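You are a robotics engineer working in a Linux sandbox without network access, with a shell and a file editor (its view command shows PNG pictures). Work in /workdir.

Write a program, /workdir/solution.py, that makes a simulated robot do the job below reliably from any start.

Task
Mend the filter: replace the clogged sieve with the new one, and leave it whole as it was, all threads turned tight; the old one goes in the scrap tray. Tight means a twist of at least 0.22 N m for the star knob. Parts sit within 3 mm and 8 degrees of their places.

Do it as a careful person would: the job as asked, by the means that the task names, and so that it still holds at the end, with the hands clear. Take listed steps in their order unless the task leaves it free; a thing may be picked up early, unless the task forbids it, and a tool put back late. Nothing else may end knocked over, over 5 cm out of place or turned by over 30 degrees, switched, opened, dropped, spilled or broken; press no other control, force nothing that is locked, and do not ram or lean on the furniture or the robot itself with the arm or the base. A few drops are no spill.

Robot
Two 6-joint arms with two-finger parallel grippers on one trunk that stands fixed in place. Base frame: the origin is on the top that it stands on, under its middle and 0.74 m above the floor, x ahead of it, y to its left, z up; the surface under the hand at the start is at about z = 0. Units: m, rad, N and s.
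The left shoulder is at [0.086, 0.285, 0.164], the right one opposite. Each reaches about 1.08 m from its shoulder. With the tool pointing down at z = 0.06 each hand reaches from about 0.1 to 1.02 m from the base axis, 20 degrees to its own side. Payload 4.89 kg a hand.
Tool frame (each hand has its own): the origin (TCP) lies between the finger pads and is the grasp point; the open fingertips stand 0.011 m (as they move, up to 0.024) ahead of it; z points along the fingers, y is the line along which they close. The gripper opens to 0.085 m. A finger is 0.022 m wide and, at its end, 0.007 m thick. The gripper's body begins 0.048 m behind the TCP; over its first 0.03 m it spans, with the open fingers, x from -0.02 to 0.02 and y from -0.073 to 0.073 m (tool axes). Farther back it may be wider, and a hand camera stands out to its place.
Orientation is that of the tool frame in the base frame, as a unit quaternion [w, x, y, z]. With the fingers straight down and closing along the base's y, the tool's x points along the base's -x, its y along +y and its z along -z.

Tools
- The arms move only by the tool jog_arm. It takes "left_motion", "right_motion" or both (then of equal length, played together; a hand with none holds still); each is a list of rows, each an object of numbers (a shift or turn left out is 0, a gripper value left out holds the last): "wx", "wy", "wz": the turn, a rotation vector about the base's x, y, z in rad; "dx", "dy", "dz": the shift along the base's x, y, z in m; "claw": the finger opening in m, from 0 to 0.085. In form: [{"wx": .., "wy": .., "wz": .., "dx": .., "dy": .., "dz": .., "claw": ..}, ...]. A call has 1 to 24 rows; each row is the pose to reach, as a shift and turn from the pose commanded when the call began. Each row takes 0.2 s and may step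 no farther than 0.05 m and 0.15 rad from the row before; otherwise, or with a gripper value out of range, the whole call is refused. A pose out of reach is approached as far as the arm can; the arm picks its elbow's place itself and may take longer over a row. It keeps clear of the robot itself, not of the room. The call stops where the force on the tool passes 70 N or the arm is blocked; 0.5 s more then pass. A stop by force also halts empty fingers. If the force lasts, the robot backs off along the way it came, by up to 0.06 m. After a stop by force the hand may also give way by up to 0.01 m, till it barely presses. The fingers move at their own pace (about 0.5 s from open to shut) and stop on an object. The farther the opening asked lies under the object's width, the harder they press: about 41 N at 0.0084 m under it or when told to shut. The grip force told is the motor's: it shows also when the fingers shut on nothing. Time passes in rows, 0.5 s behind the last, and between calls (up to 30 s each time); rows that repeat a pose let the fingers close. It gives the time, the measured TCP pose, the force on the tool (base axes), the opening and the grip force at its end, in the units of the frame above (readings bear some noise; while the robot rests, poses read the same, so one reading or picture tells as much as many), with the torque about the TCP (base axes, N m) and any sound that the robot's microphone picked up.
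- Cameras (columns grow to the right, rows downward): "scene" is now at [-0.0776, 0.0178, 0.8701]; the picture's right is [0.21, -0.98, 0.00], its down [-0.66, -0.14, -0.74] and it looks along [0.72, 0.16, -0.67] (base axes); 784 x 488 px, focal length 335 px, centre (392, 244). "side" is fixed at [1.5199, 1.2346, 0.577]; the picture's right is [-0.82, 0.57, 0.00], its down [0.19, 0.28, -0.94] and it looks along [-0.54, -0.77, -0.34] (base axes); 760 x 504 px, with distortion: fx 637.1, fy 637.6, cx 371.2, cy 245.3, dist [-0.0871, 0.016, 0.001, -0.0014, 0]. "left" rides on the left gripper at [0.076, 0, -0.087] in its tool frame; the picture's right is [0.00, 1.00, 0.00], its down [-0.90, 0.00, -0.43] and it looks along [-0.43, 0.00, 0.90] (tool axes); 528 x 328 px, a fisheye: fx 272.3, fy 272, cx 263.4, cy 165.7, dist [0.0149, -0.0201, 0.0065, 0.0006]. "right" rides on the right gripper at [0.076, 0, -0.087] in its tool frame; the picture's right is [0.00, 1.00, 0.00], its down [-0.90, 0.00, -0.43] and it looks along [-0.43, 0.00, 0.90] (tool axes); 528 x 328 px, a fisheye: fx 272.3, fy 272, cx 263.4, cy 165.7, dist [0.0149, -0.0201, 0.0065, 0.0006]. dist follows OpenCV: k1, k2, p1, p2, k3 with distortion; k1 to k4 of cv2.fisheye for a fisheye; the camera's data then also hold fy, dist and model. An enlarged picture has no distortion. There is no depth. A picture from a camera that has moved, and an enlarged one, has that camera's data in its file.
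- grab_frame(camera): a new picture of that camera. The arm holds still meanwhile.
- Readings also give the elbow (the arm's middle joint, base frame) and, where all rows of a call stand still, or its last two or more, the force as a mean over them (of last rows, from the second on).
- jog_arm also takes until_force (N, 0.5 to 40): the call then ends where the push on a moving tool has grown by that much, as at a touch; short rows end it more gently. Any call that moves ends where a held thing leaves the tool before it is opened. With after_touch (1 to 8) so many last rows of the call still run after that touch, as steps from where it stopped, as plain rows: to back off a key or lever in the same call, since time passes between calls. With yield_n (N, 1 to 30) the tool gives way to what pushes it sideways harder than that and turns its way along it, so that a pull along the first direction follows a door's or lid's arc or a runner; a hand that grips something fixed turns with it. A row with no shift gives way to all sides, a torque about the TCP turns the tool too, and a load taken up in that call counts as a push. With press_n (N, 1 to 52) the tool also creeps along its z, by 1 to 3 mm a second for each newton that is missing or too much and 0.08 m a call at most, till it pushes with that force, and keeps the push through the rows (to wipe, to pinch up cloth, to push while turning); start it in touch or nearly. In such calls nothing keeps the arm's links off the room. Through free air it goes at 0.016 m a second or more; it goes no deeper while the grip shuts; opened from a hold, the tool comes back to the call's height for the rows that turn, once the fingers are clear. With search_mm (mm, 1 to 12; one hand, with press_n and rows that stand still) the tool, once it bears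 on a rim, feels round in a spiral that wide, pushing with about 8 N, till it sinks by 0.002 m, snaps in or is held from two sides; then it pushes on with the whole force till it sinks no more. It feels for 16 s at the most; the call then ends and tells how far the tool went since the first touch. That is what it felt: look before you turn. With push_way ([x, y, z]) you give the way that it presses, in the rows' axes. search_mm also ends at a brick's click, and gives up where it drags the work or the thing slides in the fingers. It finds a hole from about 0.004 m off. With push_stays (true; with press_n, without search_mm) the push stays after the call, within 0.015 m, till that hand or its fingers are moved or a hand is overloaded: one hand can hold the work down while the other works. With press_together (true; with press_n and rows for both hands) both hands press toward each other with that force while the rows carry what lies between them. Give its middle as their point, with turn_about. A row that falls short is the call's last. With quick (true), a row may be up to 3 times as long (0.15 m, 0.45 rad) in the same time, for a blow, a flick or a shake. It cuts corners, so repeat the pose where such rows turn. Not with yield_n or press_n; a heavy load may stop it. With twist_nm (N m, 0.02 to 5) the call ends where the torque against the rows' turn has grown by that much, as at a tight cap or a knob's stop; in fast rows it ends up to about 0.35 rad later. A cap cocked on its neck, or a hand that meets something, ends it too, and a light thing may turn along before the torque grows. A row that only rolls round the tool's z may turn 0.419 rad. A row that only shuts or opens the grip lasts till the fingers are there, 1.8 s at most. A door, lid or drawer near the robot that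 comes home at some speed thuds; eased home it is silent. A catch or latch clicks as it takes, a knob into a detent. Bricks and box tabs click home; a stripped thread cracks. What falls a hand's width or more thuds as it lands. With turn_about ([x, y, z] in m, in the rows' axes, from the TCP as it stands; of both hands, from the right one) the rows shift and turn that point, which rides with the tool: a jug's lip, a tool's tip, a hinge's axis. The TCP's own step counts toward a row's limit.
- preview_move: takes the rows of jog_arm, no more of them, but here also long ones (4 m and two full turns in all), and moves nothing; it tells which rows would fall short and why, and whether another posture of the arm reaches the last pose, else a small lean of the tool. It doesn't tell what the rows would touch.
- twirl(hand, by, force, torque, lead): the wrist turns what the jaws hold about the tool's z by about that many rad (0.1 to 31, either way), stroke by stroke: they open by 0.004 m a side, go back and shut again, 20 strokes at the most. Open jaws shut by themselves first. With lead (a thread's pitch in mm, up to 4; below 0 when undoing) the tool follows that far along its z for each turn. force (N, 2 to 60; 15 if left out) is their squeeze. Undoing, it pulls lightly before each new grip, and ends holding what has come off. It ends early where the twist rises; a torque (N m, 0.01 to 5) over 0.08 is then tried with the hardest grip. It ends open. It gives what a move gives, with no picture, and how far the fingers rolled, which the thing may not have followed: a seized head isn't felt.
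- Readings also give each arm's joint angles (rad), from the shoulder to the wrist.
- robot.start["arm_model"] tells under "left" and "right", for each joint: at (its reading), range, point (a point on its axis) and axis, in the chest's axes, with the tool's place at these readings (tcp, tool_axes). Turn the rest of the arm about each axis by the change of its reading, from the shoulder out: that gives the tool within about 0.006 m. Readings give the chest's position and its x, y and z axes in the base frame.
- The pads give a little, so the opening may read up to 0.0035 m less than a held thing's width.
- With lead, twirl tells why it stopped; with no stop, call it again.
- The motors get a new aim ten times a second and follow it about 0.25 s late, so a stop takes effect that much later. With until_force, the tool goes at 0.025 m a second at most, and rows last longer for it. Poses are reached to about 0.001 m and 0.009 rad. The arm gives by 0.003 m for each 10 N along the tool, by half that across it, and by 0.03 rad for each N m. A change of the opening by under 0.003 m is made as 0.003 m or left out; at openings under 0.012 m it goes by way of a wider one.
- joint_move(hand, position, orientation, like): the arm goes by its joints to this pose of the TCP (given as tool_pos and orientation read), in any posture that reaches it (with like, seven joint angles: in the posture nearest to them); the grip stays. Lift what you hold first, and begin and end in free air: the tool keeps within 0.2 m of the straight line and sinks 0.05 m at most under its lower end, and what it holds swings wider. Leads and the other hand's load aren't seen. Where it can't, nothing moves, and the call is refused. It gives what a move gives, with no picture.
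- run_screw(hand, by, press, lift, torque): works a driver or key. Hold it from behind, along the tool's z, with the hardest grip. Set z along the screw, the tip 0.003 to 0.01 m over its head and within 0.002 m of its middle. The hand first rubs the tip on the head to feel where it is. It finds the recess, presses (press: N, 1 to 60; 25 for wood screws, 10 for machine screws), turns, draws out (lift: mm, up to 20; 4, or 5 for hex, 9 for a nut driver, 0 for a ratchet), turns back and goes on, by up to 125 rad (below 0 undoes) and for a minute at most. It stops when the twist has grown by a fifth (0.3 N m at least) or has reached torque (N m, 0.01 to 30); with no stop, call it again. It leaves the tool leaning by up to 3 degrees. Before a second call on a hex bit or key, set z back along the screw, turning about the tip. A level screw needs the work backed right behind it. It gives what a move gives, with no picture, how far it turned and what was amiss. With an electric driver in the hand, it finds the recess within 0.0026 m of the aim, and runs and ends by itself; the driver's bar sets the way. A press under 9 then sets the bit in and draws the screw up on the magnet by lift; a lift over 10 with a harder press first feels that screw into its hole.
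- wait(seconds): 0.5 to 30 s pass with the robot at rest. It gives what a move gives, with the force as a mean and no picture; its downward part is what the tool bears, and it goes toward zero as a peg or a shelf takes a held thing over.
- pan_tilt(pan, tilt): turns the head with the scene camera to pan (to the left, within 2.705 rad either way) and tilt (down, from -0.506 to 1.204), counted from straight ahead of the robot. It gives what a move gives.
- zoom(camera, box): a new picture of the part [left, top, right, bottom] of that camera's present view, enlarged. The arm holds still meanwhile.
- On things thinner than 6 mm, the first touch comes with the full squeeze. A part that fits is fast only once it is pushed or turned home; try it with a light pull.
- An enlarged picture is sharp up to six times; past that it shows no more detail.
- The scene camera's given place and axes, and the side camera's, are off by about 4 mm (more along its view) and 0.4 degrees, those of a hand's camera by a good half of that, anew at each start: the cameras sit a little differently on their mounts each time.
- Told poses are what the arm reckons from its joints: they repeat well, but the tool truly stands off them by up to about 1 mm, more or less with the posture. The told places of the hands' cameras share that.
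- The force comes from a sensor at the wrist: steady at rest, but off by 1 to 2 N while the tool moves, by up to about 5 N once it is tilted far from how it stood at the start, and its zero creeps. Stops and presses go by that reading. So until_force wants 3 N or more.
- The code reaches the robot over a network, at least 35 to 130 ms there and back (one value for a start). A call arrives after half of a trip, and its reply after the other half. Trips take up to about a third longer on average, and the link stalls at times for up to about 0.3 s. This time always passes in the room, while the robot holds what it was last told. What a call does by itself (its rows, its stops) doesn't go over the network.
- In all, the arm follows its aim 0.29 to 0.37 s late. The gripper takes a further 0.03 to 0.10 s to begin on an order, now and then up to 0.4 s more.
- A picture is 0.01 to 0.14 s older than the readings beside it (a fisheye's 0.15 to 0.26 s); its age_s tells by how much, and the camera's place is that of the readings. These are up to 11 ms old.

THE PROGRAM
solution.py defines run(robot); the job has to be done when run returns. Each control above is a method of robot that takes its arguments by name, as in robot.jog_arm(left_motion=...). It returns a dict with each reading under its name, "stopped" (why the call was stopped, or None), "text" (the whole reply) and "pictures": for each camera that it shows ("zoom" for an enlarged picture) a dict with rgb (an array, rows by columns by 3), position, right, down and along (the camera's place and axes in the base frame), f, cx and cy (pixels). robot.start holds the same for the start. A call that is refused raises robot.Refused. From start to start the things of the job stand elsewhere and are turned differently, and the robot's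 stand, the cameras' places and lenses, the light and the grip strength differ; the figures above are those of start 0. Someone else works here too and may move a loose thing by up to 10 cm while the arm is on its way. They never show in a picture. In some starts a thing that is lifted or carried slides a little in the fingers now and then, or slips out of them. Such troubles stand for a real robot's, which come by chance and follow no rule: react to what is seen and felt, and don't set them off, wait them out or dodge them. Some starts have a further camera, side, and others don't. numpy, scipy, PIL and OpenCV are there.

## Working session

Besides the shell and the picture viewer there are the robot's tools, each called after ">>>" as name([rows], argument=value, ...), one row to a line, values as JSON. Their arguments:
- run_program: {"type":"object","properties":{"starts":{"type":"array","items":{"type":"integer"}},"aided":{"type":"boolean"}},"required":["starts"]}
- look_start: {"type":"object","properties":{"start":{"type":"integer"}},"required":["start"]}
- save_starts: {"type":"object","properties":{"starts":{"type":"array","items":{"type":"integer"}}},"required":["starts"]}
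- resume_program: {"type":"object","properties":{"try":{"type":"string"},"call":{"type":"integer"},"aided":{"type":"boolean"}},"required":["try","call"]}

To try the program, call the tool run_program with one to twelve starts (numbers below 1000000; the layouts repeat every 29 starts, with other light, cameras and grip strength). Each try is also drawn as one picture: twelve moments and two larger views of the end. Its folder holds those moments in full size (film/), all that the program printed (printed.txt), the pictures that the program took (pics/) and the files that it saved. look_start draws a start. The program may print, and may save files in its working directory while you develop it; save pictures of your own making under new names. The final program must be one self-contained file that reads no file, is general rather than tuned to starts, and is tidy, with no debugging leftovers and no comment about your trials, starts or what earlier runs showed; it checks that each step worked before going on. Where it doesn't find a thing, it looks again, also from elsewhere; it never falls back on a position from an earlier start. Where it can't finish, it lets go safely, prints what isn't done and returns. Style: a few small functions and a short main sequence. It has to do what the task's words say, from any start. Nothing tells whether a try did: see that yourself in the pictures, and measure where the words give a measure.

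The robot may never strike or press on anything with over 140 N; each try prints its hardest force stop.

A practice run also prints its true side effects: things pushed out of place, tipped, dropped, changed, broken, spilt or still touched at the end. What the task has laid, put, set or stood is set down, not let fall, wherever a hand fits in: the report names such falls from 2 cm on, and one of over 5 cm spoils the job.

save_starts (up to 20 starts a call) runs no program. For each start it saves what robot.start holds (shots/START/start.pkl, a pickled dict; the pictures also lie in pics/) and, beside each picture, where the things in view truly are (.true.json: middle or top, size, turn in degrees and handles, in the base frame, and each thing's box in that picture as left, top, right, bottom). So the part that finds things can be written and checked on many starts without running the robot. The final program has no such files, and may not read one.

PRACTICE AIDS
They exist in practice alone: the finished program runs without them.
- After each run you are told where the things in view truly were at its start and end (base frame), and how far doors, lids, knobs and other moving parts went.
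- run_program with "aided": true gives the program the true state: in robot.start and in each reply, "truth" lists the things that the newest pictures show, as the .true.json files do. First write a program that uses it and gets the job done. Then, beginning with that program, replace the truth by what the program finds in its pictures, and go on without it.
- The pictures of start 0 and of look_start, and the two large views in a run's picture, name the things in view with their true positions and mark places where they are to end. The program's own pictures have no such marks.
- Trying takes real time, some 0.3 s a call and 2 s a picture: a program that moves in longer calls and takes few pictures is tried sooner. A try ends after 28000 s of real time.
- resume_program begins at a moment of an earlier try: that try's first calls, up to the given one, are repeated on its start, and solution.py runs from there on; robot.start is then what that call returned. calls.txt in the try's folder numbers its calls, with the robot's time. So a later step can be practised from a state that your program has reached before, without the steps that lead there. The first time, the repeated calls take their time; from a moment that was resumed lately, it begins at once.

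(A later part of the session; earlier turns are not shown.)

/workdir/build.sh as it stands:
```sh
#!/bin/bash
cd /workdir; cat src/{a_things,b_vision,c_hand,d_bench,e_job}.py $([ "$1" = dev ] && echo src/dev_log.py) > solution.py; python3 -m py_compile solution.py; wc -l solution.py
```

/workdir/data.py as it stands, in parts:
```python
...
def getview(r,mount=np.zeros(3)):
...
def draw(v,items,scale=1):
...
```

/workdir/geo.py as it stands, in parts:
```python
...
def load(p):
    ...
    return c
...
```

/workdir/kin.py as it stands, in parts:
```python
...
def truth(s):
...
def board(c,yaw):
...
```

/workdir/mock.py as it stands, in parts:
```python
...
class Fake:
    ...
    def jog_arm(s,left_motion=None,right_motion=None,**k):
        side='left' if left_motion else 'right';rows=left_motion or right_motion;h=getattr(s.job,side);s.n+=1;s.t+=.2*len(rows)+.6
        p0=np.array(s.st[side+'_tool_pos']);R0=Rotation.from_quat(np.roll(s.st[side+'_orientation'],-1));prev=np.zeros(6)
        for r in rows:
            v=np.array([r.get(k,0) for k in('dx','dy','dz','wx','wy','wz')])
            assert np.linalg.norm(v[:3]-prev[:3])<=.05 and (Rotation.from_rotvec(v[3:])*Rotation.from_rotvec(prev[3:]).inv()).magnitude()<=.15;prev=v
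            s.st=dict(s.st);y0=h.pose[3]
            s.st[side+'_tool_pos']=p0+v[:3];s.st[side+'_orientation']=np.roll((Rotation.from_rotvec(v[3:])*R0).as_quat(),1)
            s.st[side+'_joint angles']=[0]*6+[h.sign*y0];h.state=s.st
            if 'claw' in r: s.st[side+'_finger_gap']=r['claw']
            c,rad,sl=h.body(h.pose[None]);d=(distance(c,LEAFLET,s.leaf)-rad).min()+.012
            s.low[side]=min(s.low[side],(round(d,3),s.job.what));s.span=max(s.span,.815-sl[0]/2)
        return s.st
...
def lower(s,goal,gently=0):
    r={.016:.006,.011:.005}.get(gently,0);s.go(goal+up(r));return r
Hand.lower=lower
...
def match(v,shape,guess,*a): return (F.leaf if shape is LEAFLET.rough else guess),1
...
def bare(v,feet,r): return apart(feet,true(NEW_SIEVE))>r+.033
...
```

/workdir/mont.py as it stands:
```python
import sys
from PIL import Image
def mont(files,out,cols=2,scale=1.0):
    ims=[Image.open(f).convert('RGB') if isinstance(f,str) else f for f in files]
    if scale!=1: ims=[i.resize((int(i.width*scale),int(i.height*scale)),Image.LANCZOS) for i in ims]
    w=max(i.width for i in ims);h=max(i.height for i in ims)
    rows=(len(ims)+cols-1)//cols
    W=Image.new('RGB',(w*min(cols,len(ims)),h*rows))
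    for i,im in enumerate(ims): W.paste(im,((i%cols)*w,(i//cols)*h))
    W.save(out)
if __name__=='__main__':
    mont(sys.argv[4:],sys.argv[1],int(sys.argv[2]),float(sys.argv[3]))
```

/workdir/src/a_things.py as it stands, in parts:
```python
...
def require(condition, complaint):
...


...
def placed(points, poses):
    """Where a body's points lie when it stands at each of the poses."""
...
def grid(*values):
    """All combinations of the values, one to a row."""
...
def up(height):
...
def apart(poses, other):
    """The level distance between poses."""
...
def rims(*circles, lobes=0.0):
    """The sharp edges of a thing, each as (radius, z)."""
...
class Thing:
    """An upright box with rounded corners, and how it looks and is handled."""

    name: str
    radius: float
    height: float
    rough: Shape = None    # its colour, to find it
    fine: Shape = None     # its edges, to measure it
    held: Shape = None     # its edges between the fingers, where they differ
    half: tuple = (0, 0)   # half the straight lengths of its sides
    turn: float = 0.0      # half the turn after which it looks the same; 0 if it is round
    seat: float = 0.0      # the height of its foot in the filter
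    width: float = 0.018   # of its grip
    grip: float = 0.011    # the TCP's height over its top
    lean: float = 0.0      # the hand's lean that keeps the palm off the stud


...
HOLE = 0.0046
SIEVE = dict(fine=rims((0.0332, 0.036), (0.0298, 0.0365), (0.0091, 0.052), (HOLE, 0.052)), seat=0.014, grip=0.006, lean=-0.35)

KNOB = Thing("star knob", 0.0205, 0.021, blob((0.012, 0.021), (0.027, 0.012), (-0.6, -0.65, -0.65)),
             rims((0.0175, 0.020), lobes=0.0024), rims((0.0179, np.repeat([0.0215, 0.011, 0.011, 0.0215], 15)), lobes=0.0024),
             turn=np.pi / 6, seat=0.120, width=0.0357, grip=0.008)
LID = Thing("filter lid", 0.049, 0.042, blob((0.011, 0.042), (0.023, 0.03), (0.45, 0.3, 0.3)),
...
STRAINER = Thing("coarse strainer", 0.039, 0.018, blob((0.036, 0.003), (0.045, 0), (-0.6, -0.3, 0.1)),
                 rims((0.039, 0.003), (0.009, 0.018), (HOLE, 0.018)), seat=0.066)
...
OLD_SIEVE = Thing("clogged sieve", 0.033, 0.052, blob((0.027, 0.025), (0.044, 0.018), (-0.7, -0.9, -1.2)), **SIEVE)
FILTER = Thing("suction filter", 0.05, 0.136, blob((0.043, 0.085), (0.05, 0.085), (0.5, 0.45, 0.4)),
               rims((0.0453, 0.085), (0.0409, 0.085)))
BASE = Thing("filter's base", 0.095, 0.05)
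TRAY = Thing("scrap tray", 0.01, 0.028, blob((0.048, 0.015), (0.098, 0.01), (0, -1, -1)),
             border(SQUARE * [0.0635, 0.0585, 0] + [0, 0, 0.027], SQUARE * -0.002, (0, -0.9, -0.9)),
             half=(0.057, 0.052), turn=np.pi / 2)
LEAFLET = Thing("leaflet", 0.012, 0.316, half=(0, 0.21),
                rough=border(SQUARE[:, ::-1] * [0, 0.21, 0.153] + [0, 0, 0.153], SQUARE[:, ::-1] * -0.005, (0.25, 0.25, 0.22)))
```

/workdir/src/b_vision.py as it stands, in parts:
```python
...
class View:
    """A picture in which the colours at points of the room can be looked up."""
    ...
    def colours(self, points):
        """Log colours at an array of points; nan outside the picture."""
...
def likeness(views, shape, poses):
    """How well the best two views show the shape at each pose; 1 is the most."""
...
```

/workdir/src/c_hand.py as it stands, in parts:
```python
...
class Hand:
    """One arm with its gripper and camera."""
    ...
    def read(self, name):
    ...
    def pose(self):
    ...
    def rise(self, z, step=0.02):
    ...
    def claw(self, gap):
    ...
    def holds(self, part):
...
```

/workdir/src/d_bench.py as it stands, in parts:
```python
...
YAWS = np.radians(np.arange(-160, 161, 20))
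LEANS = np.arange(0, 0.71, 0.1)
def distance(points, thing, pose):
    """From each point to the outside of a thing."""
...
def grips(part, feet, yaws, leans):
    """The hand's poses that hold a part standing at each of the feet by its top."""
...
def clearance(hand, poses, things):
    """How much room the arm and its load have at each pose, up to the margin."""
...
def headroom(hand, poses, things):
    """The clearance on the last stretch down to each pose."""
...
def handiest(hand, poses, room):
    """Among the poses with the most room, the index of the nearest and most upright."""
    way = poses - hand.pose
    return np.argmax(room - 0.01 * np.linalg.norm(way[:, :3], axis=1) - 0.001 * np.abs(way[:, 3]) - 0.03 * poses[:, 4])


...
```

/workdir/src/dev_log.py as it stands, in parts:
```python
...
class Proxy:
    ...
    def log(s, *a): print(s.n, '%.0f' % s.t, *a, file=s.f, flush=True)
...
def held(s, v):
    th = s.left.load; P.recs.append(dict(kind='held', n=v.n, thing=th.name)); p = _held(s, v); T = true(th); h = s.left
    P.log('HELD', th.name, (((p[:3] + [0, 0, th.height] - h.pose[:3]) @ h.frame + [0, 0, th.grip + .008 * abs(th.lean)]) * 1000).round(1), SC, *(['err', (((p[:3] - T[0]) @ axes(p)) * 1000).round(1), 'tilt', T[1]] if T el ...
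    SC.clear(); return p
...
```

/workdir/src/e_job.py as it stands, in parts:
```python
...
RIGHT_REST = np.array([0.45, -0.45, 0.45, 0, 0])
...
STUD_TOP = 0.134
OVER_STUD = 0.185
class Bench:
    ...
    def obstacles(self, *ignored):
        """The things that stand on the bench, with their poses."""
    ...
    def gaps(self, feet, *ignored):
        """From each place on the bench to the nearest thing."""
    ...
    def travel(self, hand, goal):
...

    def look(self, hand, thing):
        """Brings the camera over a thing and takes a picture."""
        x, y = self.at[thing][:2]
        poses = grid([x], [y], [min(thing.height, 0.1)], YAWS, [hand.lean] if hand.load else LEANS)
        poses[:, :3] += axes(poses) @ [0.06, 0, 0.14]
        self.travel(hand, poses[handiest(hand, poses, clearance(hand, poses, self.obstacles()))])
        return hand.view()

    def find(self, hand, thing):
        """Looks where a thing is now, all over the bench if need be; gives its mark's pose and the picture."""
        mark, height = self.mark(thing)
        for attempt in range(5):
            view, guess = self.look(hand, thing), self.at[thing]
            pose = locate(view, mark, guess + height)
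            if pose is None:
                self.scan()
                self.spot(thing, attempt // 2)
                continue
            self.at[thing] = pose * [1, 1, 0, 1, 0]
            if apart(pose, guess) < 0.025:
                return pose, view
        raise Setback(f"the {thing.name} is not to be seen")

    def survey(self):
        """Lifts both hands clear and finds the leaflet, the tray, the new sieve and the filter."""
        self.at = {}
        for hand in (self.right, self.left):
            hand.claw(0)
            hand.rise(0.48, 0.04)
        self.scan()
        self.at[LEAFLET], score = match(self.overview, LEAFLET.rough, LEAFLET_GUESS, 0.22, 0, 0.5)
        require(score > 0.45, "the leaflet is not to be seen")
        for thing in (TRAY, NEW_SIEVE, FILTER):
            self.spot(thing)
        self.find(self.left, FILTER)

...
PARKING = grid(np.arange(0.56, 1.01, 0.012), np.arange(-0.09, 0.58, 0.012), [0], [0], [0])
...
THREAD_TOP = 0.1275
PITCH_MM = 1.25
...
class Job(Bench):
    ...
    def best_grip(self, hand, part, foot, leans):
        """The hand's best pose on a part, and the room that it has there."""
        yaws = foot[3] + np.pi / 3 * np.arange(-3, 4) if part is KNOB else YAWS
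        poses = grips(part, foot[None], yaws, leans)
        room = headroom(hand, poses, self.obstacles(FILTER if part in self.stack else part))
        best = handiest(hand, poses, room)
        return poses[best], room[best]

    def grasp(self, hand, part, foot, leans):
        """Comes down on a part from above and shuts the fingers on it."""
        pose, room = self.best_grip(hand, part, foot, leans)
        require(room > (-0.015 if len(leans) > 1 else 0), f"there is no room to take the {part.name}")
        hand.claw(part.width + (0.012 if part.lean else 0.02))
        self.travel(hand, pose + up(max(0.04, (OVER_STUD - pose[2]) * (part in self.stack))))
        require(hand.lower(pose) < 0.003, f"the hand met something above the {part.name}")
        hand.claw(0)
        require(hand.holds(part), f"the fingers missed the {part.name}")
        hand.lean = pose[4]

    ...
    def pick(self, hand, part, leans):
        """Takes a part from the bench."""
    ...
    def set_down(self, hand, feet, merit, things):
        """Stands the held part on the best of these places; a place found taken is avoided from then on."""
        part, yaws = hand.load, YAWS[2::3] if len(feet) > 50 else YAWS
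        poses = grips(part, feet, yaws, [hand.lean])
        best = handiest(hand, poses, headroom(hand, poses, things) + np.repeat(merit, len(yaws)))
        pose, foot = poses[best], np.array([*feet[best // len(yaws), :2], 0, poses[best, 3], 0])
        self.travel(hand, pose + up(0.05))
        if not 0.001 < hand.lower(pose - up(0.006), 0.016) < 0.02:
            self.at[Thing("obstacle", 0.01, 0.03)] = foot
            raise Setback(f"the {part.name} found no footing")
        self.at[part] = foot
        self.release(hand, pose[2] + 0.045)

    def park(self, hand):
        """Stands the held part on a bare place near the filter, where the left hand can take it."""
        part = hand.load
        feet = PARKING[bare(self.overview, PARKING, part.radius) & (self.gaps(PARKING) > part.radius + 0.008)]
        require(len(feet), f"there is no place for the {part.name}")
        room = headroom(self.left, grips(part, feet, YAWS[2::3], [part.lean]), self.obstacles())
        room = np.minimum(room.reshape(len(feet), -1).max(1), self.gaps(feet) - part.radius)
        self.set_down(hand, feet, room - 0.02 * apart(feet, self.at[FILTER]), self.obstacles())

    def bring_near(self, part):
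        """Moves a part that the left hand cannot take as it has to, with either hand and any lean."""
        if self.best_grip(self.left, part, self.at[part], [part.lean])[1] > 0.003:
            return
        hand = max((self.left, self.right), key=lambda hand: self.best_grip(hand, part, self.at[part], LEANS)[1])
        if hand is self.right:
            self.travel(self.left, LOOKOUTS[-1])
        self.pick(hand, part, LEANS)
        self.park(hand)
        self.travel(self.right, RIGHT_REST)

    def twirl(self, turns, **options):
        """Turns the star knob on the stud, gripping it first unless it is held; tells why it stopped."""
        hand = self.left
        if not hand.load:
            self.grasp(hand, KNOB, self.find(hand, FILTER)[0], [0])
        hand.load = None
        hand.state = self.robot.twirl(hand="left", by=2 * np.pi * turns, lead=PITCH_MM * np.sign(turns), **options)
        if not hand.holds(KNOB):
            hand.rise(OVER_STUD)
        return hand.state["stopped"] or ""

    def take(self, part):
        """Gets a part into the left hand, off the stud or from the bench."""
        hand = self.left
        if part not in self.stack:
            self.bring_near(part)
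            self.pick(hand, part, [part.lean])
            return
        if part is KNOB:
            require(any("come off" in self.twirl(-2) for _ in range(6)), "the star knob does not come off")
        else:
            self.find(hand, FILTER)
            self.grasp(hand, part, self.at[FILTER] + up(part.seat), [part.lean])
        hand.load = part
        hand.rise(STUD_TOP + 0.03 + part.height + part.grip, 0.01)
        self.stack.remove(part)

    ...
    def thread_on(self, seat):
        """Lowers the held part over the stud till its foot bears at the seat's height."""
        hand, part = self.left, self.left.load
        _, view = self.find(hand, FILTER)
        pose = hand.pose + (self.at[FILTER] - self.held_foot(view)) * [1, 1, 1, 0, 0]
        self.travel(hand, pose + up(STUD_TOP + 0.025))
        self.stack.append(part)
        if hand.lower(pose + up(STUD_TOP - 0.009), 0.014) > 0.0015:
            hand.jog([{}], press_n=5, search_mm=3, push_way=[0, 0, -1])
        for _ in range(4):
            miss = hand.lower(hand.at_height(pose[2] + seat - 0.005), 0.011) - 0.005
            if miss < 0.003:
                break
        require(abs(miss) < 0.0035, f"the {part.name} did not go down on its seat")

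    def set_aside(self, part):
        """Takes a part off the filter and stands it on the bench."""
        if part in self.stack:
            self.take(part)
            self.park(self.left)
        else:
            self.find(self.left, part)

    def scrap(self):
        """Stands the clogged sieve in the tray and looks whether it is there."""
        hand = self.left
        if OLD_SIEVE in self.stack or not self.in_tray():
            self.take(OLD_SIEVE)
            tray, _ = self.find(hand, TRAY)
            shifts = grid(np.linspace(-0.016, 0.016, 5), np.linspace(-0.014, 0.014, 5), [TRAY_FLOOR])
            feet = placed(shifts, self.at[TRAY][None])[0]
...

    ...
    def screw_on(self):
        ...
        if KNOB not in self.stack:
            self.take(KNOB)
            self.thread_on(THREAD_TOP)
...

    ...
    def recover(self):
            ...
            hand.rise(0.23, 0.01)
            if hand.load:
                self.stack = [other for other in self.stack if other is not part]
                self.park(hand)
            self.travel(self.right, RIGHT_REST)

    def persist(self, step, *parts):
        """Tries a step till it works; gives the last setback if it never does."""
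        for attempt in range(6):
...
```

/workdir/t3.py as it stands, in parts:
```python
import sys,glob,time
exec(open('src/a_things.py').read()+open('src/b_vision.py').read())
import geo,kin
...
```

```bash
cd /workdir && cat > stats.py <<'E'
import sys,glob,re,collections,numpy as np
np.set_printoptions(precision=2,suppress=True,linewidth=200)
S=collections.defaultdict(list)
num=lambda s:[float(x) for x in re.findall(r'-?\d+\.?\d*(?:e-?\d+)?',s)]
for f in sorted(sum((glob.glob(f'runs/{p}_start*/log.txt') for p in sys.argv[1:]),[])):
    part=None;ctx='';side='l';cal=False;first=True;tag=f.split('/')[1]
    for l in open(f):
        w=l.split()
        if len(w)<3: continue
        if w[2]=='jog': side=w[3]
        if w[2]=='>>':
            if w[3] in('take','fit','set_aside'): part=' '.join(w[4:])
            if w[3]=='bring_near': cal=True
            if w[3] in('grasp','set_down','thread_on'): ctx=w[3]
        m=re.search(r'LOC (\D+?) (\[.*?\]|None) \[(.*?)\](.*)',l)
        if m:
            if m[2]=='None': print(tag,l.strip()[:150]);continue
            e=re.search(r'err \[(.*?)\]',m[4]);sc=num(m[3])
            if cal: S['loc',m[1],side,num(m[2])[2]>.05].append([*(num(e[1]) if e else [0,0,0]),sc[-3],sc[-1]])
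            if len(sc)>3 or num(m[4])[0]>25: print(tag,l.strip()[:150])
        m=re.search(r'HELD (\D+?) \[(.*?)\] \[(.*?)\](.*)',l)
        if m:
            e=re.search(r'err \[(.*?)\]',m[4]);S['held',m[1]].append([*num(m[2]),num(m[3])[-1],*(num(e[1]) if e else [0,0,0])])
        if w[2]=='low' and w[4]!='0.0': S['low',w[4],part if ctx=='thread_on' else ''].append([float(w[3])])
        if w[2]=='SEARCH': S['search',part].append(num(l.split("touch'")[1])[:3] if "touch'" in l else [0,0,0]); 
        if w[2]=='SEARCH' and (part!='star knob' or 'two sides' not in l): print(tag,part,l.strip()[:260])
        if w[2]=='other' and first: first=False;S['leaflet'].append([num(l.split('scores')[1])[-1]])
        if 'sound' in l or 'heard' in l: print(tag,l.strip()[:260])
for k,v in sorted(S.items(),key=str): v=np.array(v)*(1000 if k[0]=='search' else 1);print(k,len(v),'min',v.min(0),'max',v.max(0),'mean',v.mean(0))
E
python3 stats.py 014 | cut -c1-250
cat > t11.py <<'E'
from data import *
import kin
ims=[]
for d in sorted(glob.glob(f'runs/{sys.argv[1]}_*')):
    V=pickle.load(open(d+'/recs.pkl','rb'));V=[x for x in V if x['kind']=='view'][:3]
    for x,f in zip(V,[f for f in sorted(glob.glob(d+'/pics/*.json')) if '/000_' not in f]):x['file']=f
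    t=kin.truth(int(d.split('start')[1])%29)['leaflet'];V=[getview(x) for x in V]
    T=np.array([*kin.board(t['centre'],t['yaw'])[0],np.radians(t['yaw']-90),.524])
    q,s=match(V,LEAFLET.rough,np.array([.67,.22,0,0,.524]),.22,0,.5);print(d,(q-T)*1000,s,match(V,LEAFLET.rough,T,.01,0,.03)[1])
    if s<.55: ims+=[draw(v,[(LEAFLET.rough,q,(255,0,0)),(LEAFLET.rough,T,(0,160,0))]) for v in V]
if ims: mont(ims[:9],'view/m1.png',3,1)
E
python3 t11.py 014
```

```text
014_start58 209 525 LOC filter lid [ 0.8046  0.4152 -0.0011  2.0944  0.    ] [0.9, 0.71, 0.71] moved 56 err [ 0.6  0.2 -1.1] tilt 0
014_start59 new sieve 171 495 SEARCH l 1 [0.8566 0.2112 0.1338] [2.438 0.336 0.001] [-0.3, 3.8, 0.9] -0.01 0.0179
014_start62 star knob 258 643 SEARCH l 1 [0.8574 0.2099 0.1566] [ 1.056  0.009 -0.011] [6.8, -2.4, 3.8] -0.02 0.0356  {'the left tool went since the first touch': [-0.0009, 0.0001, 0.0001]}
014_start68 splash baffle 201 549 SEARCH l 1 [0.8584 0.2113 0.1148] [-1.744  0.008 -0.001] [-0.1, -0.1, 0.5] 0.0 0.018 row 1 (left hand): it sank and bears again, or is held from two sides {'the left tool went since the first touch': [0.0009, -0.0007
014_start76 coarse strainer 172 492 SEARCH l 1 [0.8582 0.2095 0.095 ] [ 2.448  0.005 -0.004] [0.2, 1.4, 0.8] 0.02 0.018 row 1 (left hand): it sank and bears again, or is held from two sides {'the left tool went since the first touch': [-0.0004, -0.00
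014_start78 star knob 244 641 SEARCH l 1 [0.8601 0.2109 0.1585] [-2.09   0.004 -0.002] [-6.3, 2.7, 2.6] -0.02 0.0357  {'the left tool went since the first touch': [0.0, -0.0001, -0.0001]}
leaflet 8 min [0.47] max [0.79] mean [0.71]
('held', 'coarse strainer') 7 min [-0.5 -0.5 -0.3  0.7 -1.4 -0.5  0.2] max [0.5  0.6  1.4  0.74 0.1  1.1  2.  ] mean [-0.09 -0.06  0.83  0.73 -0.5   0.21  1.19]
('held', 'filter lid') 7 min [-0.7  -0.8  -0.5   0.62 -0.8  -1.   -0.7 ] max [ 1.    0.7   2.1   0.67 -0.1   0.5   2.5 ] mean [ 0.26 -0.16  0.77  0.65 -0.3  -0.06  0.83]
('held', 'new sieve') 8 min [-0.5  -0.6  -6.3   0.71 -0.7  -0.8  -0.2 ] max [2.9  0.5  1.5  0.77 1.   1.   1.9 ] mean [ 0.44 -0.09 -0.07  0.74  0.2  -0.03  0.98]
('held', 'splash baffle') 7 min [-0.4  -0.7  -1.9   0.69 -0.9  -0.3  -0.6 ] max [0.8  0.7  1.3  0.73 0.3  1.   2.1 ] mean [ 0.04 -0.09 -0.34  0.72 -0.29  0.04  0.5 ]
('held', 'star knob') 7 min [ 0.1  -0.5  -4.2   0.72 -0.1  -0.5  -2.6 ] max [ 1.7   0.7  -0.5   0.79  1.4   0.8  -0.3 ] mean [ 1.1   0.01 -2.1   0.77  0.67  0.14 -1.63]
('loc', 'coarse strainer', 'l', False) 13 min [-1.1  -0.8  -0.2   0.95  0.69] max [1.   1.6  1.8  0.99 0.75] mean [-0.06  0.2   0.62  0.98  0.71]
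('loc', 'coarse strainer', 'r', False) 6 min [ 0.   -0.6  -3.2   0.98  0.7 ] max [ 1.4   0.4  -1.6   0.99  0.71] mean [ 1.02  0.05 -2.5   0.99  0.71]
('loc', 'filter lid', 'l', False) 9 min [-0.4  -0.5  -1.8   0.9   0.65] max [0.9  1.4  0.7  0.96 0.73] mean [ 0.27  0.23 -0.77  0.93  0.7 ]
('loc', 'filter lid', 'l', True) 15 min [-0.6  -0.7  -1.1   0.94  0.66] max [1.5  0.9  1.8  0.99 0.71] mean [ 0.15 -0.06  0.12  0.96  0.69]
('loc', 'new sieve', 'l', False) 8 min [-0.9  -0.2   0.    0.76  0.81] max [1.4  1.2  1.4  0.92 0.86] mean [0.01 0.21 0.7  0.86 0.84]
('loc', 'new sieve', 'r', False) 5 min [-2.9  -2.4  -2.5   0.67  0.82] max [2.9  1.1  0.5  0.88 0.86] mean [ 1.36  0.26 -1.28  0.77  0.84]
('loc', 'scrap tray', 'l', False) 16 min [-0.5  -1.3   0.    0.52  0.67] max [2.7  1.4  2.7  0.76 0.97] mean [0.81 0.02 0.84 0.65 0.84]
('loc', 'splash baffle', 'l', False) 7 min [-0.7  -0.5  -1.4   0.81  0.66] max [0.9  1.2  0.7  0.92 0.69] mean [-0.01  0.24 -0.76  0.87  0.67]
('loc', 'star knob', 'l', False) 7 min [-1.1  -0.6  -0.7   0.97  0.74] max [0.7  1.3  0.9  0.99 0.8 ] mean [-0.24  0.07  0.39  0.99  0.77]
('loc', 'star knob', 'l', True) 276 min [-1.5  -1.2  -1.2   0.95  0.83] max [1.5  1.8  0.8  1.   0.87] mean [-0.07  0.04 -0.32  0.98  0.86]
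('loc', 'suction filter', 'l', False) 53 min [-1.1  -0.6  -1.2   0.72  0.7 ] max [1.2  1.4  1.4  0.91 0.88] mean [-0.42  0.12 -0.32  0.85  0.83]
('low', '0.011', 'coarse strainer') 9 min [5.4] max [50.6] mean [11.86]
('low', '0.011', 'filter lid') 7 min [4.6] max [7.8] mean [6.44]
('low', '0.011', 'new sieve') 9 min [5.3] max [10.6] mean [6.59]
('low', '0.011', 'splash baffle') 8 min [4.9] max [8.3] mean [6.09]
('low', '0.011', 'star knob') 7 min [2.4] max [4.6] mean [3.2]
('low', '0.014', 'coarse strainer') 7 min [-0.4] max [8.5] mean [1.14]
('low', '0.014', 'filter lid') 7 min [-0.7] max [0.4] mean [-0.03]
('low', '0.014', 'new sieve') 8 min [-0.8] max [7.2] mean [0.76]
('low', '0.014', 'splash baffle') 7 min [-0.6] max [7.3] mean [1.01]
('low', '0.014', 'star knob') 7 min [4.8] max [7.] mean [5.81]
('low', '0.016', '') 50 min [4.7] max [13.8] mean [6.55]
('search', 'coarse strainer') 1 min [-0.4 -0.1 -0.1] max [-0.4 -0.1 -0.1] mean [-0.4 -0.1 -0.1]
('search', 'new sieve') 1 min [0 0 0] max [0 0 0] mean [0. 0. 0.]
('search', 'splash baffle') 1 min [  0.9  -0.7 -48.7] max [  0.9  -0.7 -48.7] mean [  0.9  -0.7 -48.7]
('search', 'star knob') 7 min [-0.9 -1.2 -5.6] max [1.  1.1 0.1] mean [-0.13  0.19 -3.06]
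runs/014_start58 [-2.69  0.98  0.   -0.72  0.  ] 0.7277549320964245 0.7296936458350255
runs/014_start59 [ 0.67  1.88  0.   -2.45  0.  ] 0.7873186701988857 0.7963421176263838
runs/014_start62 [-0.85 -1.3   0.   23.49  0.  ] 0.3837623985526575 0.3814192029342731
runs/014_start68 [ 0.27 -3.31  0.    5.96  0.  ] 0.7200855712105155 0.728703357542092
runs/014_start76 [-2.91  1.18  0.    9.12  0.  ] 0.6786384964904368 0.6784272735742343
runs/014_start78 [ 4.78 -0.62  0.    5.39  0.  ] 0.7690233487353123 0.7438606118657891
runs/014_start80 [  0.93  -5.06   0.   -10.56   0.  ] 0.7553589341571363 0.7696042854925633
runs/014_start83 [ -4.72  -6.93   0.   -22.2    0.  ] 0.7512548395908509 0.7793892883797997
```

View /workdir/view/m1.png

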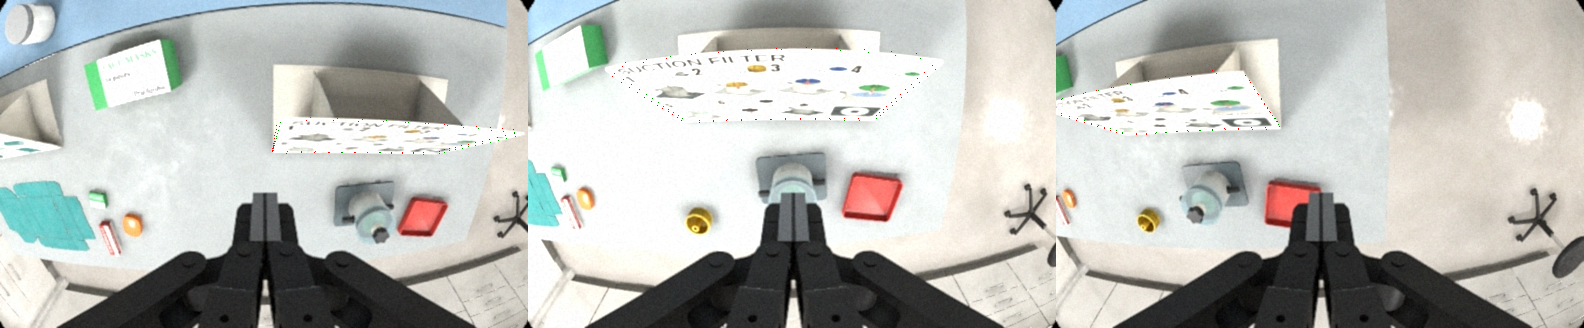

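```bash
cd /workdir && cat > t12.py <<'E'
from data import *
import kin
class R: start=pickle.load(open('shots/0/start.pkl','rb'))
h=Hand(R,'left');P=grid(np.arange(.56,1.01,.015),np.arange(-.09,.58,.015),[0],[0],[0])
out=[]
for s in (4,6,7,10,15,19,20,22,25,26,27,28):
    th=kin.truth(s);t=th['leaflet'];at={LEAFLET:np.array([*kin.board(t['centre'],t['yaw'])[0],np.radians(t['yaw']-90),.524])}
    for a,n in((FILTER,'star knob'),(BASE,'star knob'),(TRAY,'scrap tray')):
        t=th[n];at[a]=np.array([*t.get('top',t.get('centre'))[:2],0,np.radians(t['yaw']),0])
    g=np.min([distance(P[:,:3]+[0,0,.01],*i) for i in at.items()],0)-.04;F=P[g>.008];row=[]
    for lean,Y in((0,YAWS[2::3]),(0,YAWS),(-.35,YAWS[2::3]),(-.35,YAWS)):
        r=headroom(h,grips(STRAINER,F,Y,[lean]),at).reshape(len(F),-1).max(1);row.append((int((r>.003).sum()*2.25),int((r>.015).sum()*2.25)))
    print(s,row)
E
python3 t12.py; cat > t13.py <<'E'
from data import *
import kin
D=[]
for d in sorted(glob.glob('runs/01[14]_*')):
    V=pickle.load(open(d+'/recs.pkl','rb'));V=[x for x in V if x['kind']=='view'][:3]
    for x,f in zip(V,[f for f in sorted(glob.glob(d+'/pics/*.json')) if '/000_' not in f]):x['file']=f
    t=kin.truth(int(d.split('start')[1])%29)['leaflet'];D.append(([getview(x) for x in V],np.array([*kin.board(t['centre'],t['yaw'])[0],np.radians(t['yaw']-90),.524])))
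G=np.array([.67,.22,0,0,.524])+grid(np.arange(-.22,.22,.01),np.arange(-.22,.22,.01),[0],np.arange(-.5,.51,.05),[0])
for k in (1,.7):
    sh=LEAFLET.rough._replace(tint=LEAFLET.rough.tint*k);o=[]
    for V,T in D:
        q,s=match(V,sh,T,.01,0,.03);L=likeness(V,sh,G);o.append([s,L[apart(G,T)>.06].max(),apart(q,T)*1000])
    o=np.array(o);print(k,o[:,0],'\n',o[:,0]-o[:,1],o[:,2].max())
E
python3 t13.py; grep -E "LOC new sieve" runs/014_start78/log.txt | cut -c1-150
```

```text
4 [(472, 362), (472, 366), (567, 454), (634, 472)]
6 [(490, 407), (490, 407), (675, 522), (749, 627)]
7 [(510, 481), (510, 481), (704, 609), (749, 668)]
10 [(324, 110), (324, 110), (555, 330), (616, 425)]
15 [(699, 434), (699, 438), (785, 551), (843, 661)]
19 [(351, 171), (351, 173), (596, 405), (666, 465)]
20 [(256, 222), (256, 222), (411, 330), (461, 362)]
22 [(99, 22), (99, 22), (342, 67), (483, 153)]
25 [(281, 65), (281, 65), (526, 261), (594, 389)]
26 [(472, 447), (474, 450), (573, 486), (672, 528)]
27 [(693, 578), (697, 587), (735, 643), (783, 666)]
28 [(843, 803), (843, 807), (994, 922), (1044, 974)]
1 [0.71 0.72 0.73 0.75 0.74 0.65 0.69 0.71 0.79 0.74 0.69 0.73 0.73 0.8  0.38 0.73 0.68 0.74 0.77 0.78] 
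 [0.38 0.41 0.39 0.4  0.47 0.32 0.43 0.39 0.44 0.39 0.39 0.39 0.44 0.4  0.13 0.37 0.38 0.46 0.42 0.4 ] 9.141903521696138
0.7 [0.73 0.67 0.8  0.76 0.72 0.78 0.74 0.75 0.73 0.72 0.71 0.66 0.69 0.79 0.41 0.76 0.69 0.78 0.82 0.78] 
 [0.36 0.34 0.41 0.36 0.41 0.4  0.43 0.4  0.37 0.36 0.41 0.32 0.39 0.37 0.15 0.33 0.36 0.45 0.43 0.37] 10.284641461908162
28 50 LOC new sieve [ 0.9213  0.0077 -0.0014  0.      0.    ] [0.76, 0.82, 0.82] moved 10 err [ 2.3  0.7 -1.4] tilt 0
146 460 LOC new sieve [ 0.6044 -0.0369  0.0011  0.      0.    ] [0.76, 0.83, 0.83] moved 16 err [1.4 0.1 1.1] tilt 0
```

```bash
cd /workdir && python3 - <<'E'
def sub(p,pairs):
    s=open(p).read()
    for a,b in pairs:
        assert s.count(a)==1,(p,a,s.count(a));s=s.replace(a,b)
    open(p,'w').write(s)
sub('src/a_things.py',[
("    lean: float = 0.0      # the hand's lean that keeps the palm off the stud\n","    leans: tuple = (0, -0.35)   # of the hand; a lean takes the palm past the stud\n"),
("grip=0.006, lean=-0.35)","grip=0.006, leans=(-0.35,))"),
("width=0.0357, grip=0.008)","width=0.0357, grip=0.008, leans=(0,))"),
("rims((0.0179,","rims((0.0177,"),
("(0.25, 0.25, 0.22)","(0.18, 0.18, 0.16)"),
])
sub('src/d_bench.py',[("- 0.03 * poses[:, 4])","- 0.03 * np.abs(poses[:, 4]))")])
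sub('src/e_job.py',[
("def look(self, hand, thing):","def look(self, hand, thing, yaws):"),
("[min(thing.height, 0.1)], YAWS, [hand","[min(thing.height, 0.1)], yaws, [hand"),
("def find(self, hand, thing):","def find(self, hand, thing, yaws=YAWS):"),
("self.look(hand, thing), self.at","self.look(hand, thing, yaws), self.at"),
("score > 0.45, \"the leaflet","score > 0.3, \"the leaflet"),
('''        require(room > (-0.015 if len(leans) > 1 else 0), f"there is no room to take the {part.name}")
        hand.claw(part.width + (0.012 if part.lean else 0.02))
''','''        require(room > (-0.012 if leans is LEANS else -0.002), f"there is no room to take the {part.name}")
        hand.claw(part.width + 0.015)
'''),
('''    def park(self, hand):
        """Stands the held part on a bare place near the filter, where the left hand can take it."""
        part = hand.load
        feet = PARKING[bare(self.overview, PARKING, part.radius) & (self.gaps(PARKING) > part.radius + 0.008)]
        require(len(feet), f"there is no place for the {part.name}")
        room = headroom(self.left, grips(part, feet, YAWS[2::3], [part.lean]), self.obstacles())
        room = np.minimum(room.reshape(len(feet), -1).max(1), self.gaps(feet) - part.radius)
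        self.set_down(hand, feet, room - 0.02 * apart(feet, self.at[FILTER]), self.obstacles())
''','''    def parking(self, part, leans):
        """The bare places on the bench, and the room that the left hand has for the part at each."""
        feet = PARKING[bare(self.overview, PARKING, part.radius) & (self.gaps(PARKING) > part.radius + 0.008)]
        require(len(feet), f"there is no place for the {part.name}")
        room = headroom(self.left, grips(part, feet, YAWS[::2], leans), self.obstacles())
        return feet, np.minimum(room.reshape(len(feet), -1).max(1), self.gaps(feet) - part.radius)

    def park(self, hand):
        """Stands the held part near the filter, where the left hand can take it."""
        feet, room = self.parking(hand.load, hand.load.leans)
        self.set_down(hand, feet, 2 * room - 0.02 * apart(feet, self.at[FILTER]), self.obstacles())
'''),
('''        part, yaws = hand.load, YAWS[2::3] if len(feet) > 50 else YAWS
''','''        part, yaws = hand.load, YAWS[::2]
'''),
("self.best_grip(self.left, part, self.at[part], [part.lean])[1] > 0.003","self.best_grip(self.left, part, self.at[part], part.leans)[1] > 0.003"),
('''        hand.state = self.robot.twirl(hand="left", by=2 * np.pi * turns, lead=PITCH_MM * np.sign(turns), **options)
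        if not hand.holds(KNOB):
            hand.rise(OVER_STUD)
        return hand.state["stopped"] or ""

    def take(self, part):''','''        hand.state = reply = self.robot.twirl(hand="left", by=2 * np.pi * turns, lead=PITCH_MM * np.sign(turns), **options)
        if not hand.holds(KNOB):
            hand.rise(OVER_STUD)
        return reply["stopped"] or ""

    def take(self, part, leans):'''),
("self.pick(hand, part, [part.lean])","self.pick(hand, part, leans)"),
("up(part.seat), [part.lean])","up(part.seat), leans)"),
('''        _, view = self.find(hand, FILTER)
''','''        seated, _ = self.best_grip(hand, part, self.at[FILTER] + up(seat), [hand.lean])
        _, view = self.find(hand, FILTER, seated[3:4])
'''),
('''        room = headroom(hand, poses, self.obstacles(FILTER if part in self.stack else part))
''','''        room = headroom(hand, poses, self.obstacles(FILTER if foot[2] else part))
'''),
("if hand.lower(pose + up(STUD_TOP - 0.009), 0.014) > 0.0015:","if hand.lower(pose + up(THREAD_TOP), 0.012) > 0.003:"),
('''            if miss < 0.003:
                break
        require(abs(miss) < 0.0035, f"the''','''            if miss < 0.004:
                break
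        require(abs(miss) < 0.004, f"the'''),
('''            self.take(part)
            self.park(self.left)
''','''            self.take(part, [max(part.leans, key=lambda lean: self.parking(part, [lean])[1].max() - 0.015 * abs(lean))])
            self.park(self.left)
'''),
("self.take(OLD_SIEVE)","self.take(OLD_SIEVE, OLD_SIEVE.leans)"),
('''        self.take(part)
        self.thread_on(part.seat)''','''        self.take(part, part.leans)
        self.thread_on(part.seat)'''),
("self.take(KNOB)","self.take(KNOB, KNOB.leans)"),
('''            if hand.load:
                self.stack = [other for other in self.stack if other is not part]
                self.park(hand)
            self.travel(self.right, RIGHT_REST)
''','''            if hand.load:
                self.stack = [other for other in self.stack if other is not part]
                self.park(hand)
            self.travel(self.right, RIGHT_REST)
            if part in self.at:
                self.find(self.left, part)
'''),
])
sub('src/dev_log.py',[("th.grip + .008 * abs(th.lean)","th.grip + .008 * abs(h.lean)")])
s=open('mock.py').read().replace("{.016:.006,.011:.005}","{.016:.006,.011:.005}");open('mock.py','w').write(s)
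s=open('stats.py').read();open('stats.py','w').write(s)
E
./build.sh dev
cat >> t13.py <<'E'
E
python3 - <<'E'
s=open('/workdir/t13.py').read()
s=s[:s.index('for k in (1,.7)')]+'''
for gain,sel in ((1.12,[14]),(1.25,[14]),(1.5,range(0,20,3)),(.4,range(0,20,5))):
    o=[]
    for i in sel:
        V,T=D[i];V=[View(dict(v.picture,rgb=np.clip(v.picture['rgb']*float(gain),0,255)),v.origin) for v in V]
        q,s=match(V,LEAFLET.rough,T,.01,0,.03);L=likeness(V,LEAFLET.rough,G);o.append([s,L[apart(G,T)>.06].max(),np.median(V[1].picture['rgb'][130:170,100:400])])
    print(gain,*np.array(o))
print([int(np.median(V[1].picture['rgb'][130:170,100:400])) for V,T in D])
'''
open('/workdir/t13.py','w').write(s)
E
python3 t13.py; (OMP_NUM_THREADS=1 python3 mock.py 4 6 10 12 15 18 19 > /tmp/m1 2>&1 & OMP_NUM_THREADS=1 python3 mock.py 20 22 25 26 28 1 > /tmp/m2 2>&1; wait); cat /tmp/m1 /tmp/m2 | sed 's/np.float64//g; s/ l:/ /g; s/0\././g' | cut -c1-230
```

```text
783 solution.py
1.12 [  0.28   0.26 255.  ]
1.25 [  0.15   0.24 255.  ]
1.5 [  0.64   0.3  216.  ] [  0.32   0.21 255.  ] [  0.59   0.26 208.5 ] [  0.17   0.25 255.  ] [  0.26   0.24 255.  ] [  0.49   0.26 231.  ] [  0.38   0.24 243.  ]
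0.4 [ 0.73  0.35 57.6 ] [ 0.73  0.36 75.6 ] [ 0.69  0.3  79.2 ] [ 0.74  0.4  61.6 ]
[144, 167, 131, 187, 156, 189, 139, 187, 159, 185, 198, 108, 178, 155, 251, 154, 145, 170, 162, 150]
4 ((.032), 'clogge') .045 span .824 148 204 cpu 13 r:new .84,.03 L.40 sta .79,.37 fil .80,.46 spl .93,.52 coa .85,.57 clo .93,.40 L-.35 
6 ((.032), 'clogge') .02 span .817 140 189 cpu 13 sta .94,.37 fil .79,-.05 spl .93,.46 coa .68,.46 clo .82,.42 L-.35 
10 ((.031), 'clogge') .048 span .808 155 218 cpu 14 r:new .81,.07 L.40 sta .84,.51 fil .73,.01 spl .91,.55 coa .79,.57 clo .95,.43 L-.35 
12 ((.018), '') .166 span .830 144 197 cpu 15 sta .78,.08 fil .79,-.02 spl .70,.07 coa .68,-.03 clo .82,.42 L-.35 
15 ((.032), 'clogge') .1 span .801 155 211 cpu 16 sta .84,.40 fil .78,.11 spl .94,.38 coa .78,.46 clo .97,.49 L-.35 
18 ((.015), 'clogge') .074 span .809 149 202 cpu 13 sta .80,.34 fil .78,.07 spl .72,.29 coa .73,.39 clo .91,.43 L-.35 
19 ((.021), 'clogge') .109 span .808 152 207 cpu 13 r:new .81,.05 sta .88,.37 fil .79,.40 spl .78,.53 coa .72,.05 L-.35 clo .90,.51 L-.35 
20 ((.013), 'clogge') .032 span .895 158 225 cpu 15 r:new .68,-.07 L.30 sta .84,.38 fil .80,.52 spl .91,.57 coa .69,.56 clo .94,.45 L-.35 
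22 ((.031), 'coarse') .077 span .806 154 218 cpu 17 sta .81,.13 fil 1.00,.50 L-.35 spl .76,.57 coa .56,-.01 L-.35 clo .85,.48 L-.35 
25 ((.023), 'clogge') .084 span .895 162 235 cpu 15 r:new .81,.05 L.20 sta .56,.51 fil .75,-.03 spl .62,.57 coa 1.00,.47 L-.35 clo .87,.50 L-.35 
26 ((.032), 'clogge') .04 span .808 150 209 cpu 13 r:new .91,.04 L.70 sta .79,.37 fil .79,.46 spl .68,.47 coa .86,.57 clo .92,.43 L-.35 
28 ((.039), 'clogge') .021 span .808 152 193 cpu 16 sta .80,.34 fil .72,.29 spl .78,.08 coa .81,.43 clo .96,.40 L-.35 
1 ((.022), 'clogge') .172 span .824 164 217 cpu 16 r:new .90,.05 L.70 sta .75,.11 fil .78,.35 spl .80,.04 coa .69,.05 clo .95,.41 L-.35 
```

```bash
cd /workdir && cat > sub.py <<'E'
def sub(p,pairs):
    s=open(p).read()
    for a,b in pairs:
        assert s.count(a)==1,(p,a,s.count(a));s=s.replace(a,b)
    open(p,'w').write(s)
E
python3 - <<'E'
from sub import sub
sub('src/e_job.py',[
("def look(self, hand, thing, yaws):","def look(self, hand, thing):"),
('''"""Brings the camera over a thing and takes a picture."""''','''"""Brings the camera over a thing and takes a picture, turned so that a held part can go on down the stud."""'''),
("[min(thing.height, 0.1)], yaws, [hand","[min(thing.height, 0.1)], YAWS, [hand"),
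('''        self.travel(hand, poses[handiest(hand, poses, clearance(hand, poses, self.obstacles()))])
''','''        room = clearance(hand, poses, self.obstacles())
        if hand.load and thing is FILTER:
            seated = grips(hand.load, np.array([[x, y, hand.load.seat]]), YAWS, [hand.lean])
            room = np.minimum(room, headroom(hand, seated, self.obstacles(FILTER)))
        self.travel(hand, poses[handiest(hand, poses, room)])
'''),
("def find(self, hand, thing, yaws=YAWS):","def find(self, hand, thing):"),
("self.look(hand, thing, yaws), self.at","self.look(hand, thing), self.at"),
('''        seated, _ = self.best_grip(hand, part, self.at[FILTER] + up(seat), [hand.lean])
        _, view = self.find(hand, FILTER, seated[3:4])
''','''        _, view = self.find(hand, FILTER)
'''),
("self.obstacles(FILTER if foot[2] else part)","self.obstacles(FILTER if part in self.stack else part)"),
])
sub('mock.py',[("(round(d,3),s.job.what))","(round(d,3),s.job.what,h.load and h.load.name[:5],str(h.pose.round(2))))")])
E
(OMP_NUM_THREADS=1 python3 mock.py 4 6 12 18 19 > /tmp/m1 2>&1 & OMP_NUM_THREADS=1 python3 mock.py 20 22 25 28 1 > /tmp/m2 2>&1; wait); cat /tmp/m1 /tmp/m2 | sed 's/np.float64//g; s/ l:/ /g; s/0\././g' | cut -c1-130
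cat > t14.py <<'E'
from data import *
import kin
ims=[]
for d in ['runs/011_start10','runs/011_start20','runs/014_start62','runs/014_start80']:
    V=pickle.load(open(d+'/recs.pkl','rb'));V=[x for x in V if x['kind']=='view'][:3]
    for x,f in zip(V,[f for f in sorted(glob.glob(d+'/pics/*.json')) if '/000_' not in f]):x['file']=f
    t=kin.truth(int(d.split('start')[1])%29)['leaflet'];T=np.array([*kin.board(t['centre'],t['yaw'])[0],np.radians(t['yaw']-90),.524])
    v=getview(V[1]);T=match([getview(x) for x in V],LEAFLET.rough,T,.01,0,.03)[0]
    Y,Z=np.meshgrid(np.arange(-.23,.23,.001),np.arange(.32,-.02,-.001));P=np.c_[0*Y.ravel(),Y.ravel(),Z.ravel()]
    c=v.colours(placed(P,T[None])[0].reshape(*Y.shape,3));im=np.uint8(np.clip(np.nan_to_num(np.exp(c)-20),0,255))
    for y in np.arange(-.2,.21,.05): im[:8,int((y+.23)*1000)]=(255,0,0)
    for z in np.arange(0,.31,.05): im[int((.32-z)*1000),:8]=(255,0,0)
    ims.append(Image.fromarray(im))
mont(ims,'view/m1.png',2,1.4)
E
python3 t14.py
```

```text
Traceback (most recent call last):
  File "/workdir/mock.py", line 47, in <module>
    with contextlib.redirect_stdout(o): run(f)
                                        ~~~^^^
  File "<string>", line 711, in run
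  File "<string>", line 684, in persist
  File "<string>", line 566, in bring_near
  File "<string>", line 556, in park
  File "/workdir/mock.py", line 42, in sd
    p=hand.load;s.what=p.name[:6];_sd(s,hand,*a);foot=s.at[p];s.log.append(f'{hand.side[0]}:{p.name.split()[0][:3]} {foot[0]:.2f},
                                  ~~~^^^^^^^^^^^
  File "<string>", line 544, in set_down
  File "<string>", line 522, in release
  File "<string>", line 296, in claw
  File "<string>", line 257, in jog
  File "/workdir/mock.py", line 24, in jog_arm
    s.low[side]=min(s.low[side],(round(d,3),s.job.what,h.load and h.load.name[:5],str(h.pose.round(2))));s.span=max(s.span,.815-sl
                ~~~^^^^^^^^^^^^^^^^^^^^^^^^^^^^^^^^^^^^^^^^^^^^^^^^^^^^^^^^^^^^^^^^^^^^^^^^^^^^^^^^^^^^^
TypeError: '<' not supported between instances of 'NoneType' and 'str'
20 ((.026), '', None, '[ .55  .43  .3  -.    .  ]') .032 span .808 164 230 cpu 15 r:new .68,-.07 L.30 sta .84,.38 fil .80,.52 spl 
Traceback (most recent call last):
  File "/workdir/mock.py", line 47, in <module>
    with contextlib.redirect_stdout(o): run(f)
                                        ~~~^^^
  File "<string>", line 711, in run
  File "<string>", line 684, in persist
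  File "<string>", line 623, in set_aside
  File "<string>", line 556, in park
  File "/workdir/mock.py", line 42, in sd
    p=hand.load;s.what=p.name[:6];_sd(s,hand,*a);foot=s.at[p];s.log.append(f'{hand.side[0]}:{p.name.split()[0][:3]} {foot[0]:.2f},
                                  ~~~^^^^^^^^^^^
  File "<string>", line 544, in set_down
  File "<string>", line 522, in release
  File "<string>", line 296, in claw
  File "<string>", line 257, in jog
  File "/workdir/mock.py", line 24, in jog_arm
    s.low[side]=min(s.low[side],(round(d,3),s.job.what,h.load and h.load.name[:5],str(h.pose.round(2))));s.span=max(s.span,.815-sl
                ~~~^^^^^^^^^^^^^^^^^^^^^^^^^^^^^^^^^^^^^^^^^^^^^^^^^^^^^^^^^^^^^^^^^^^^^^^^^^^^^^^^^^^^^
TypeError: '<' not supported between instances of 'NoneType' and 'str'
```

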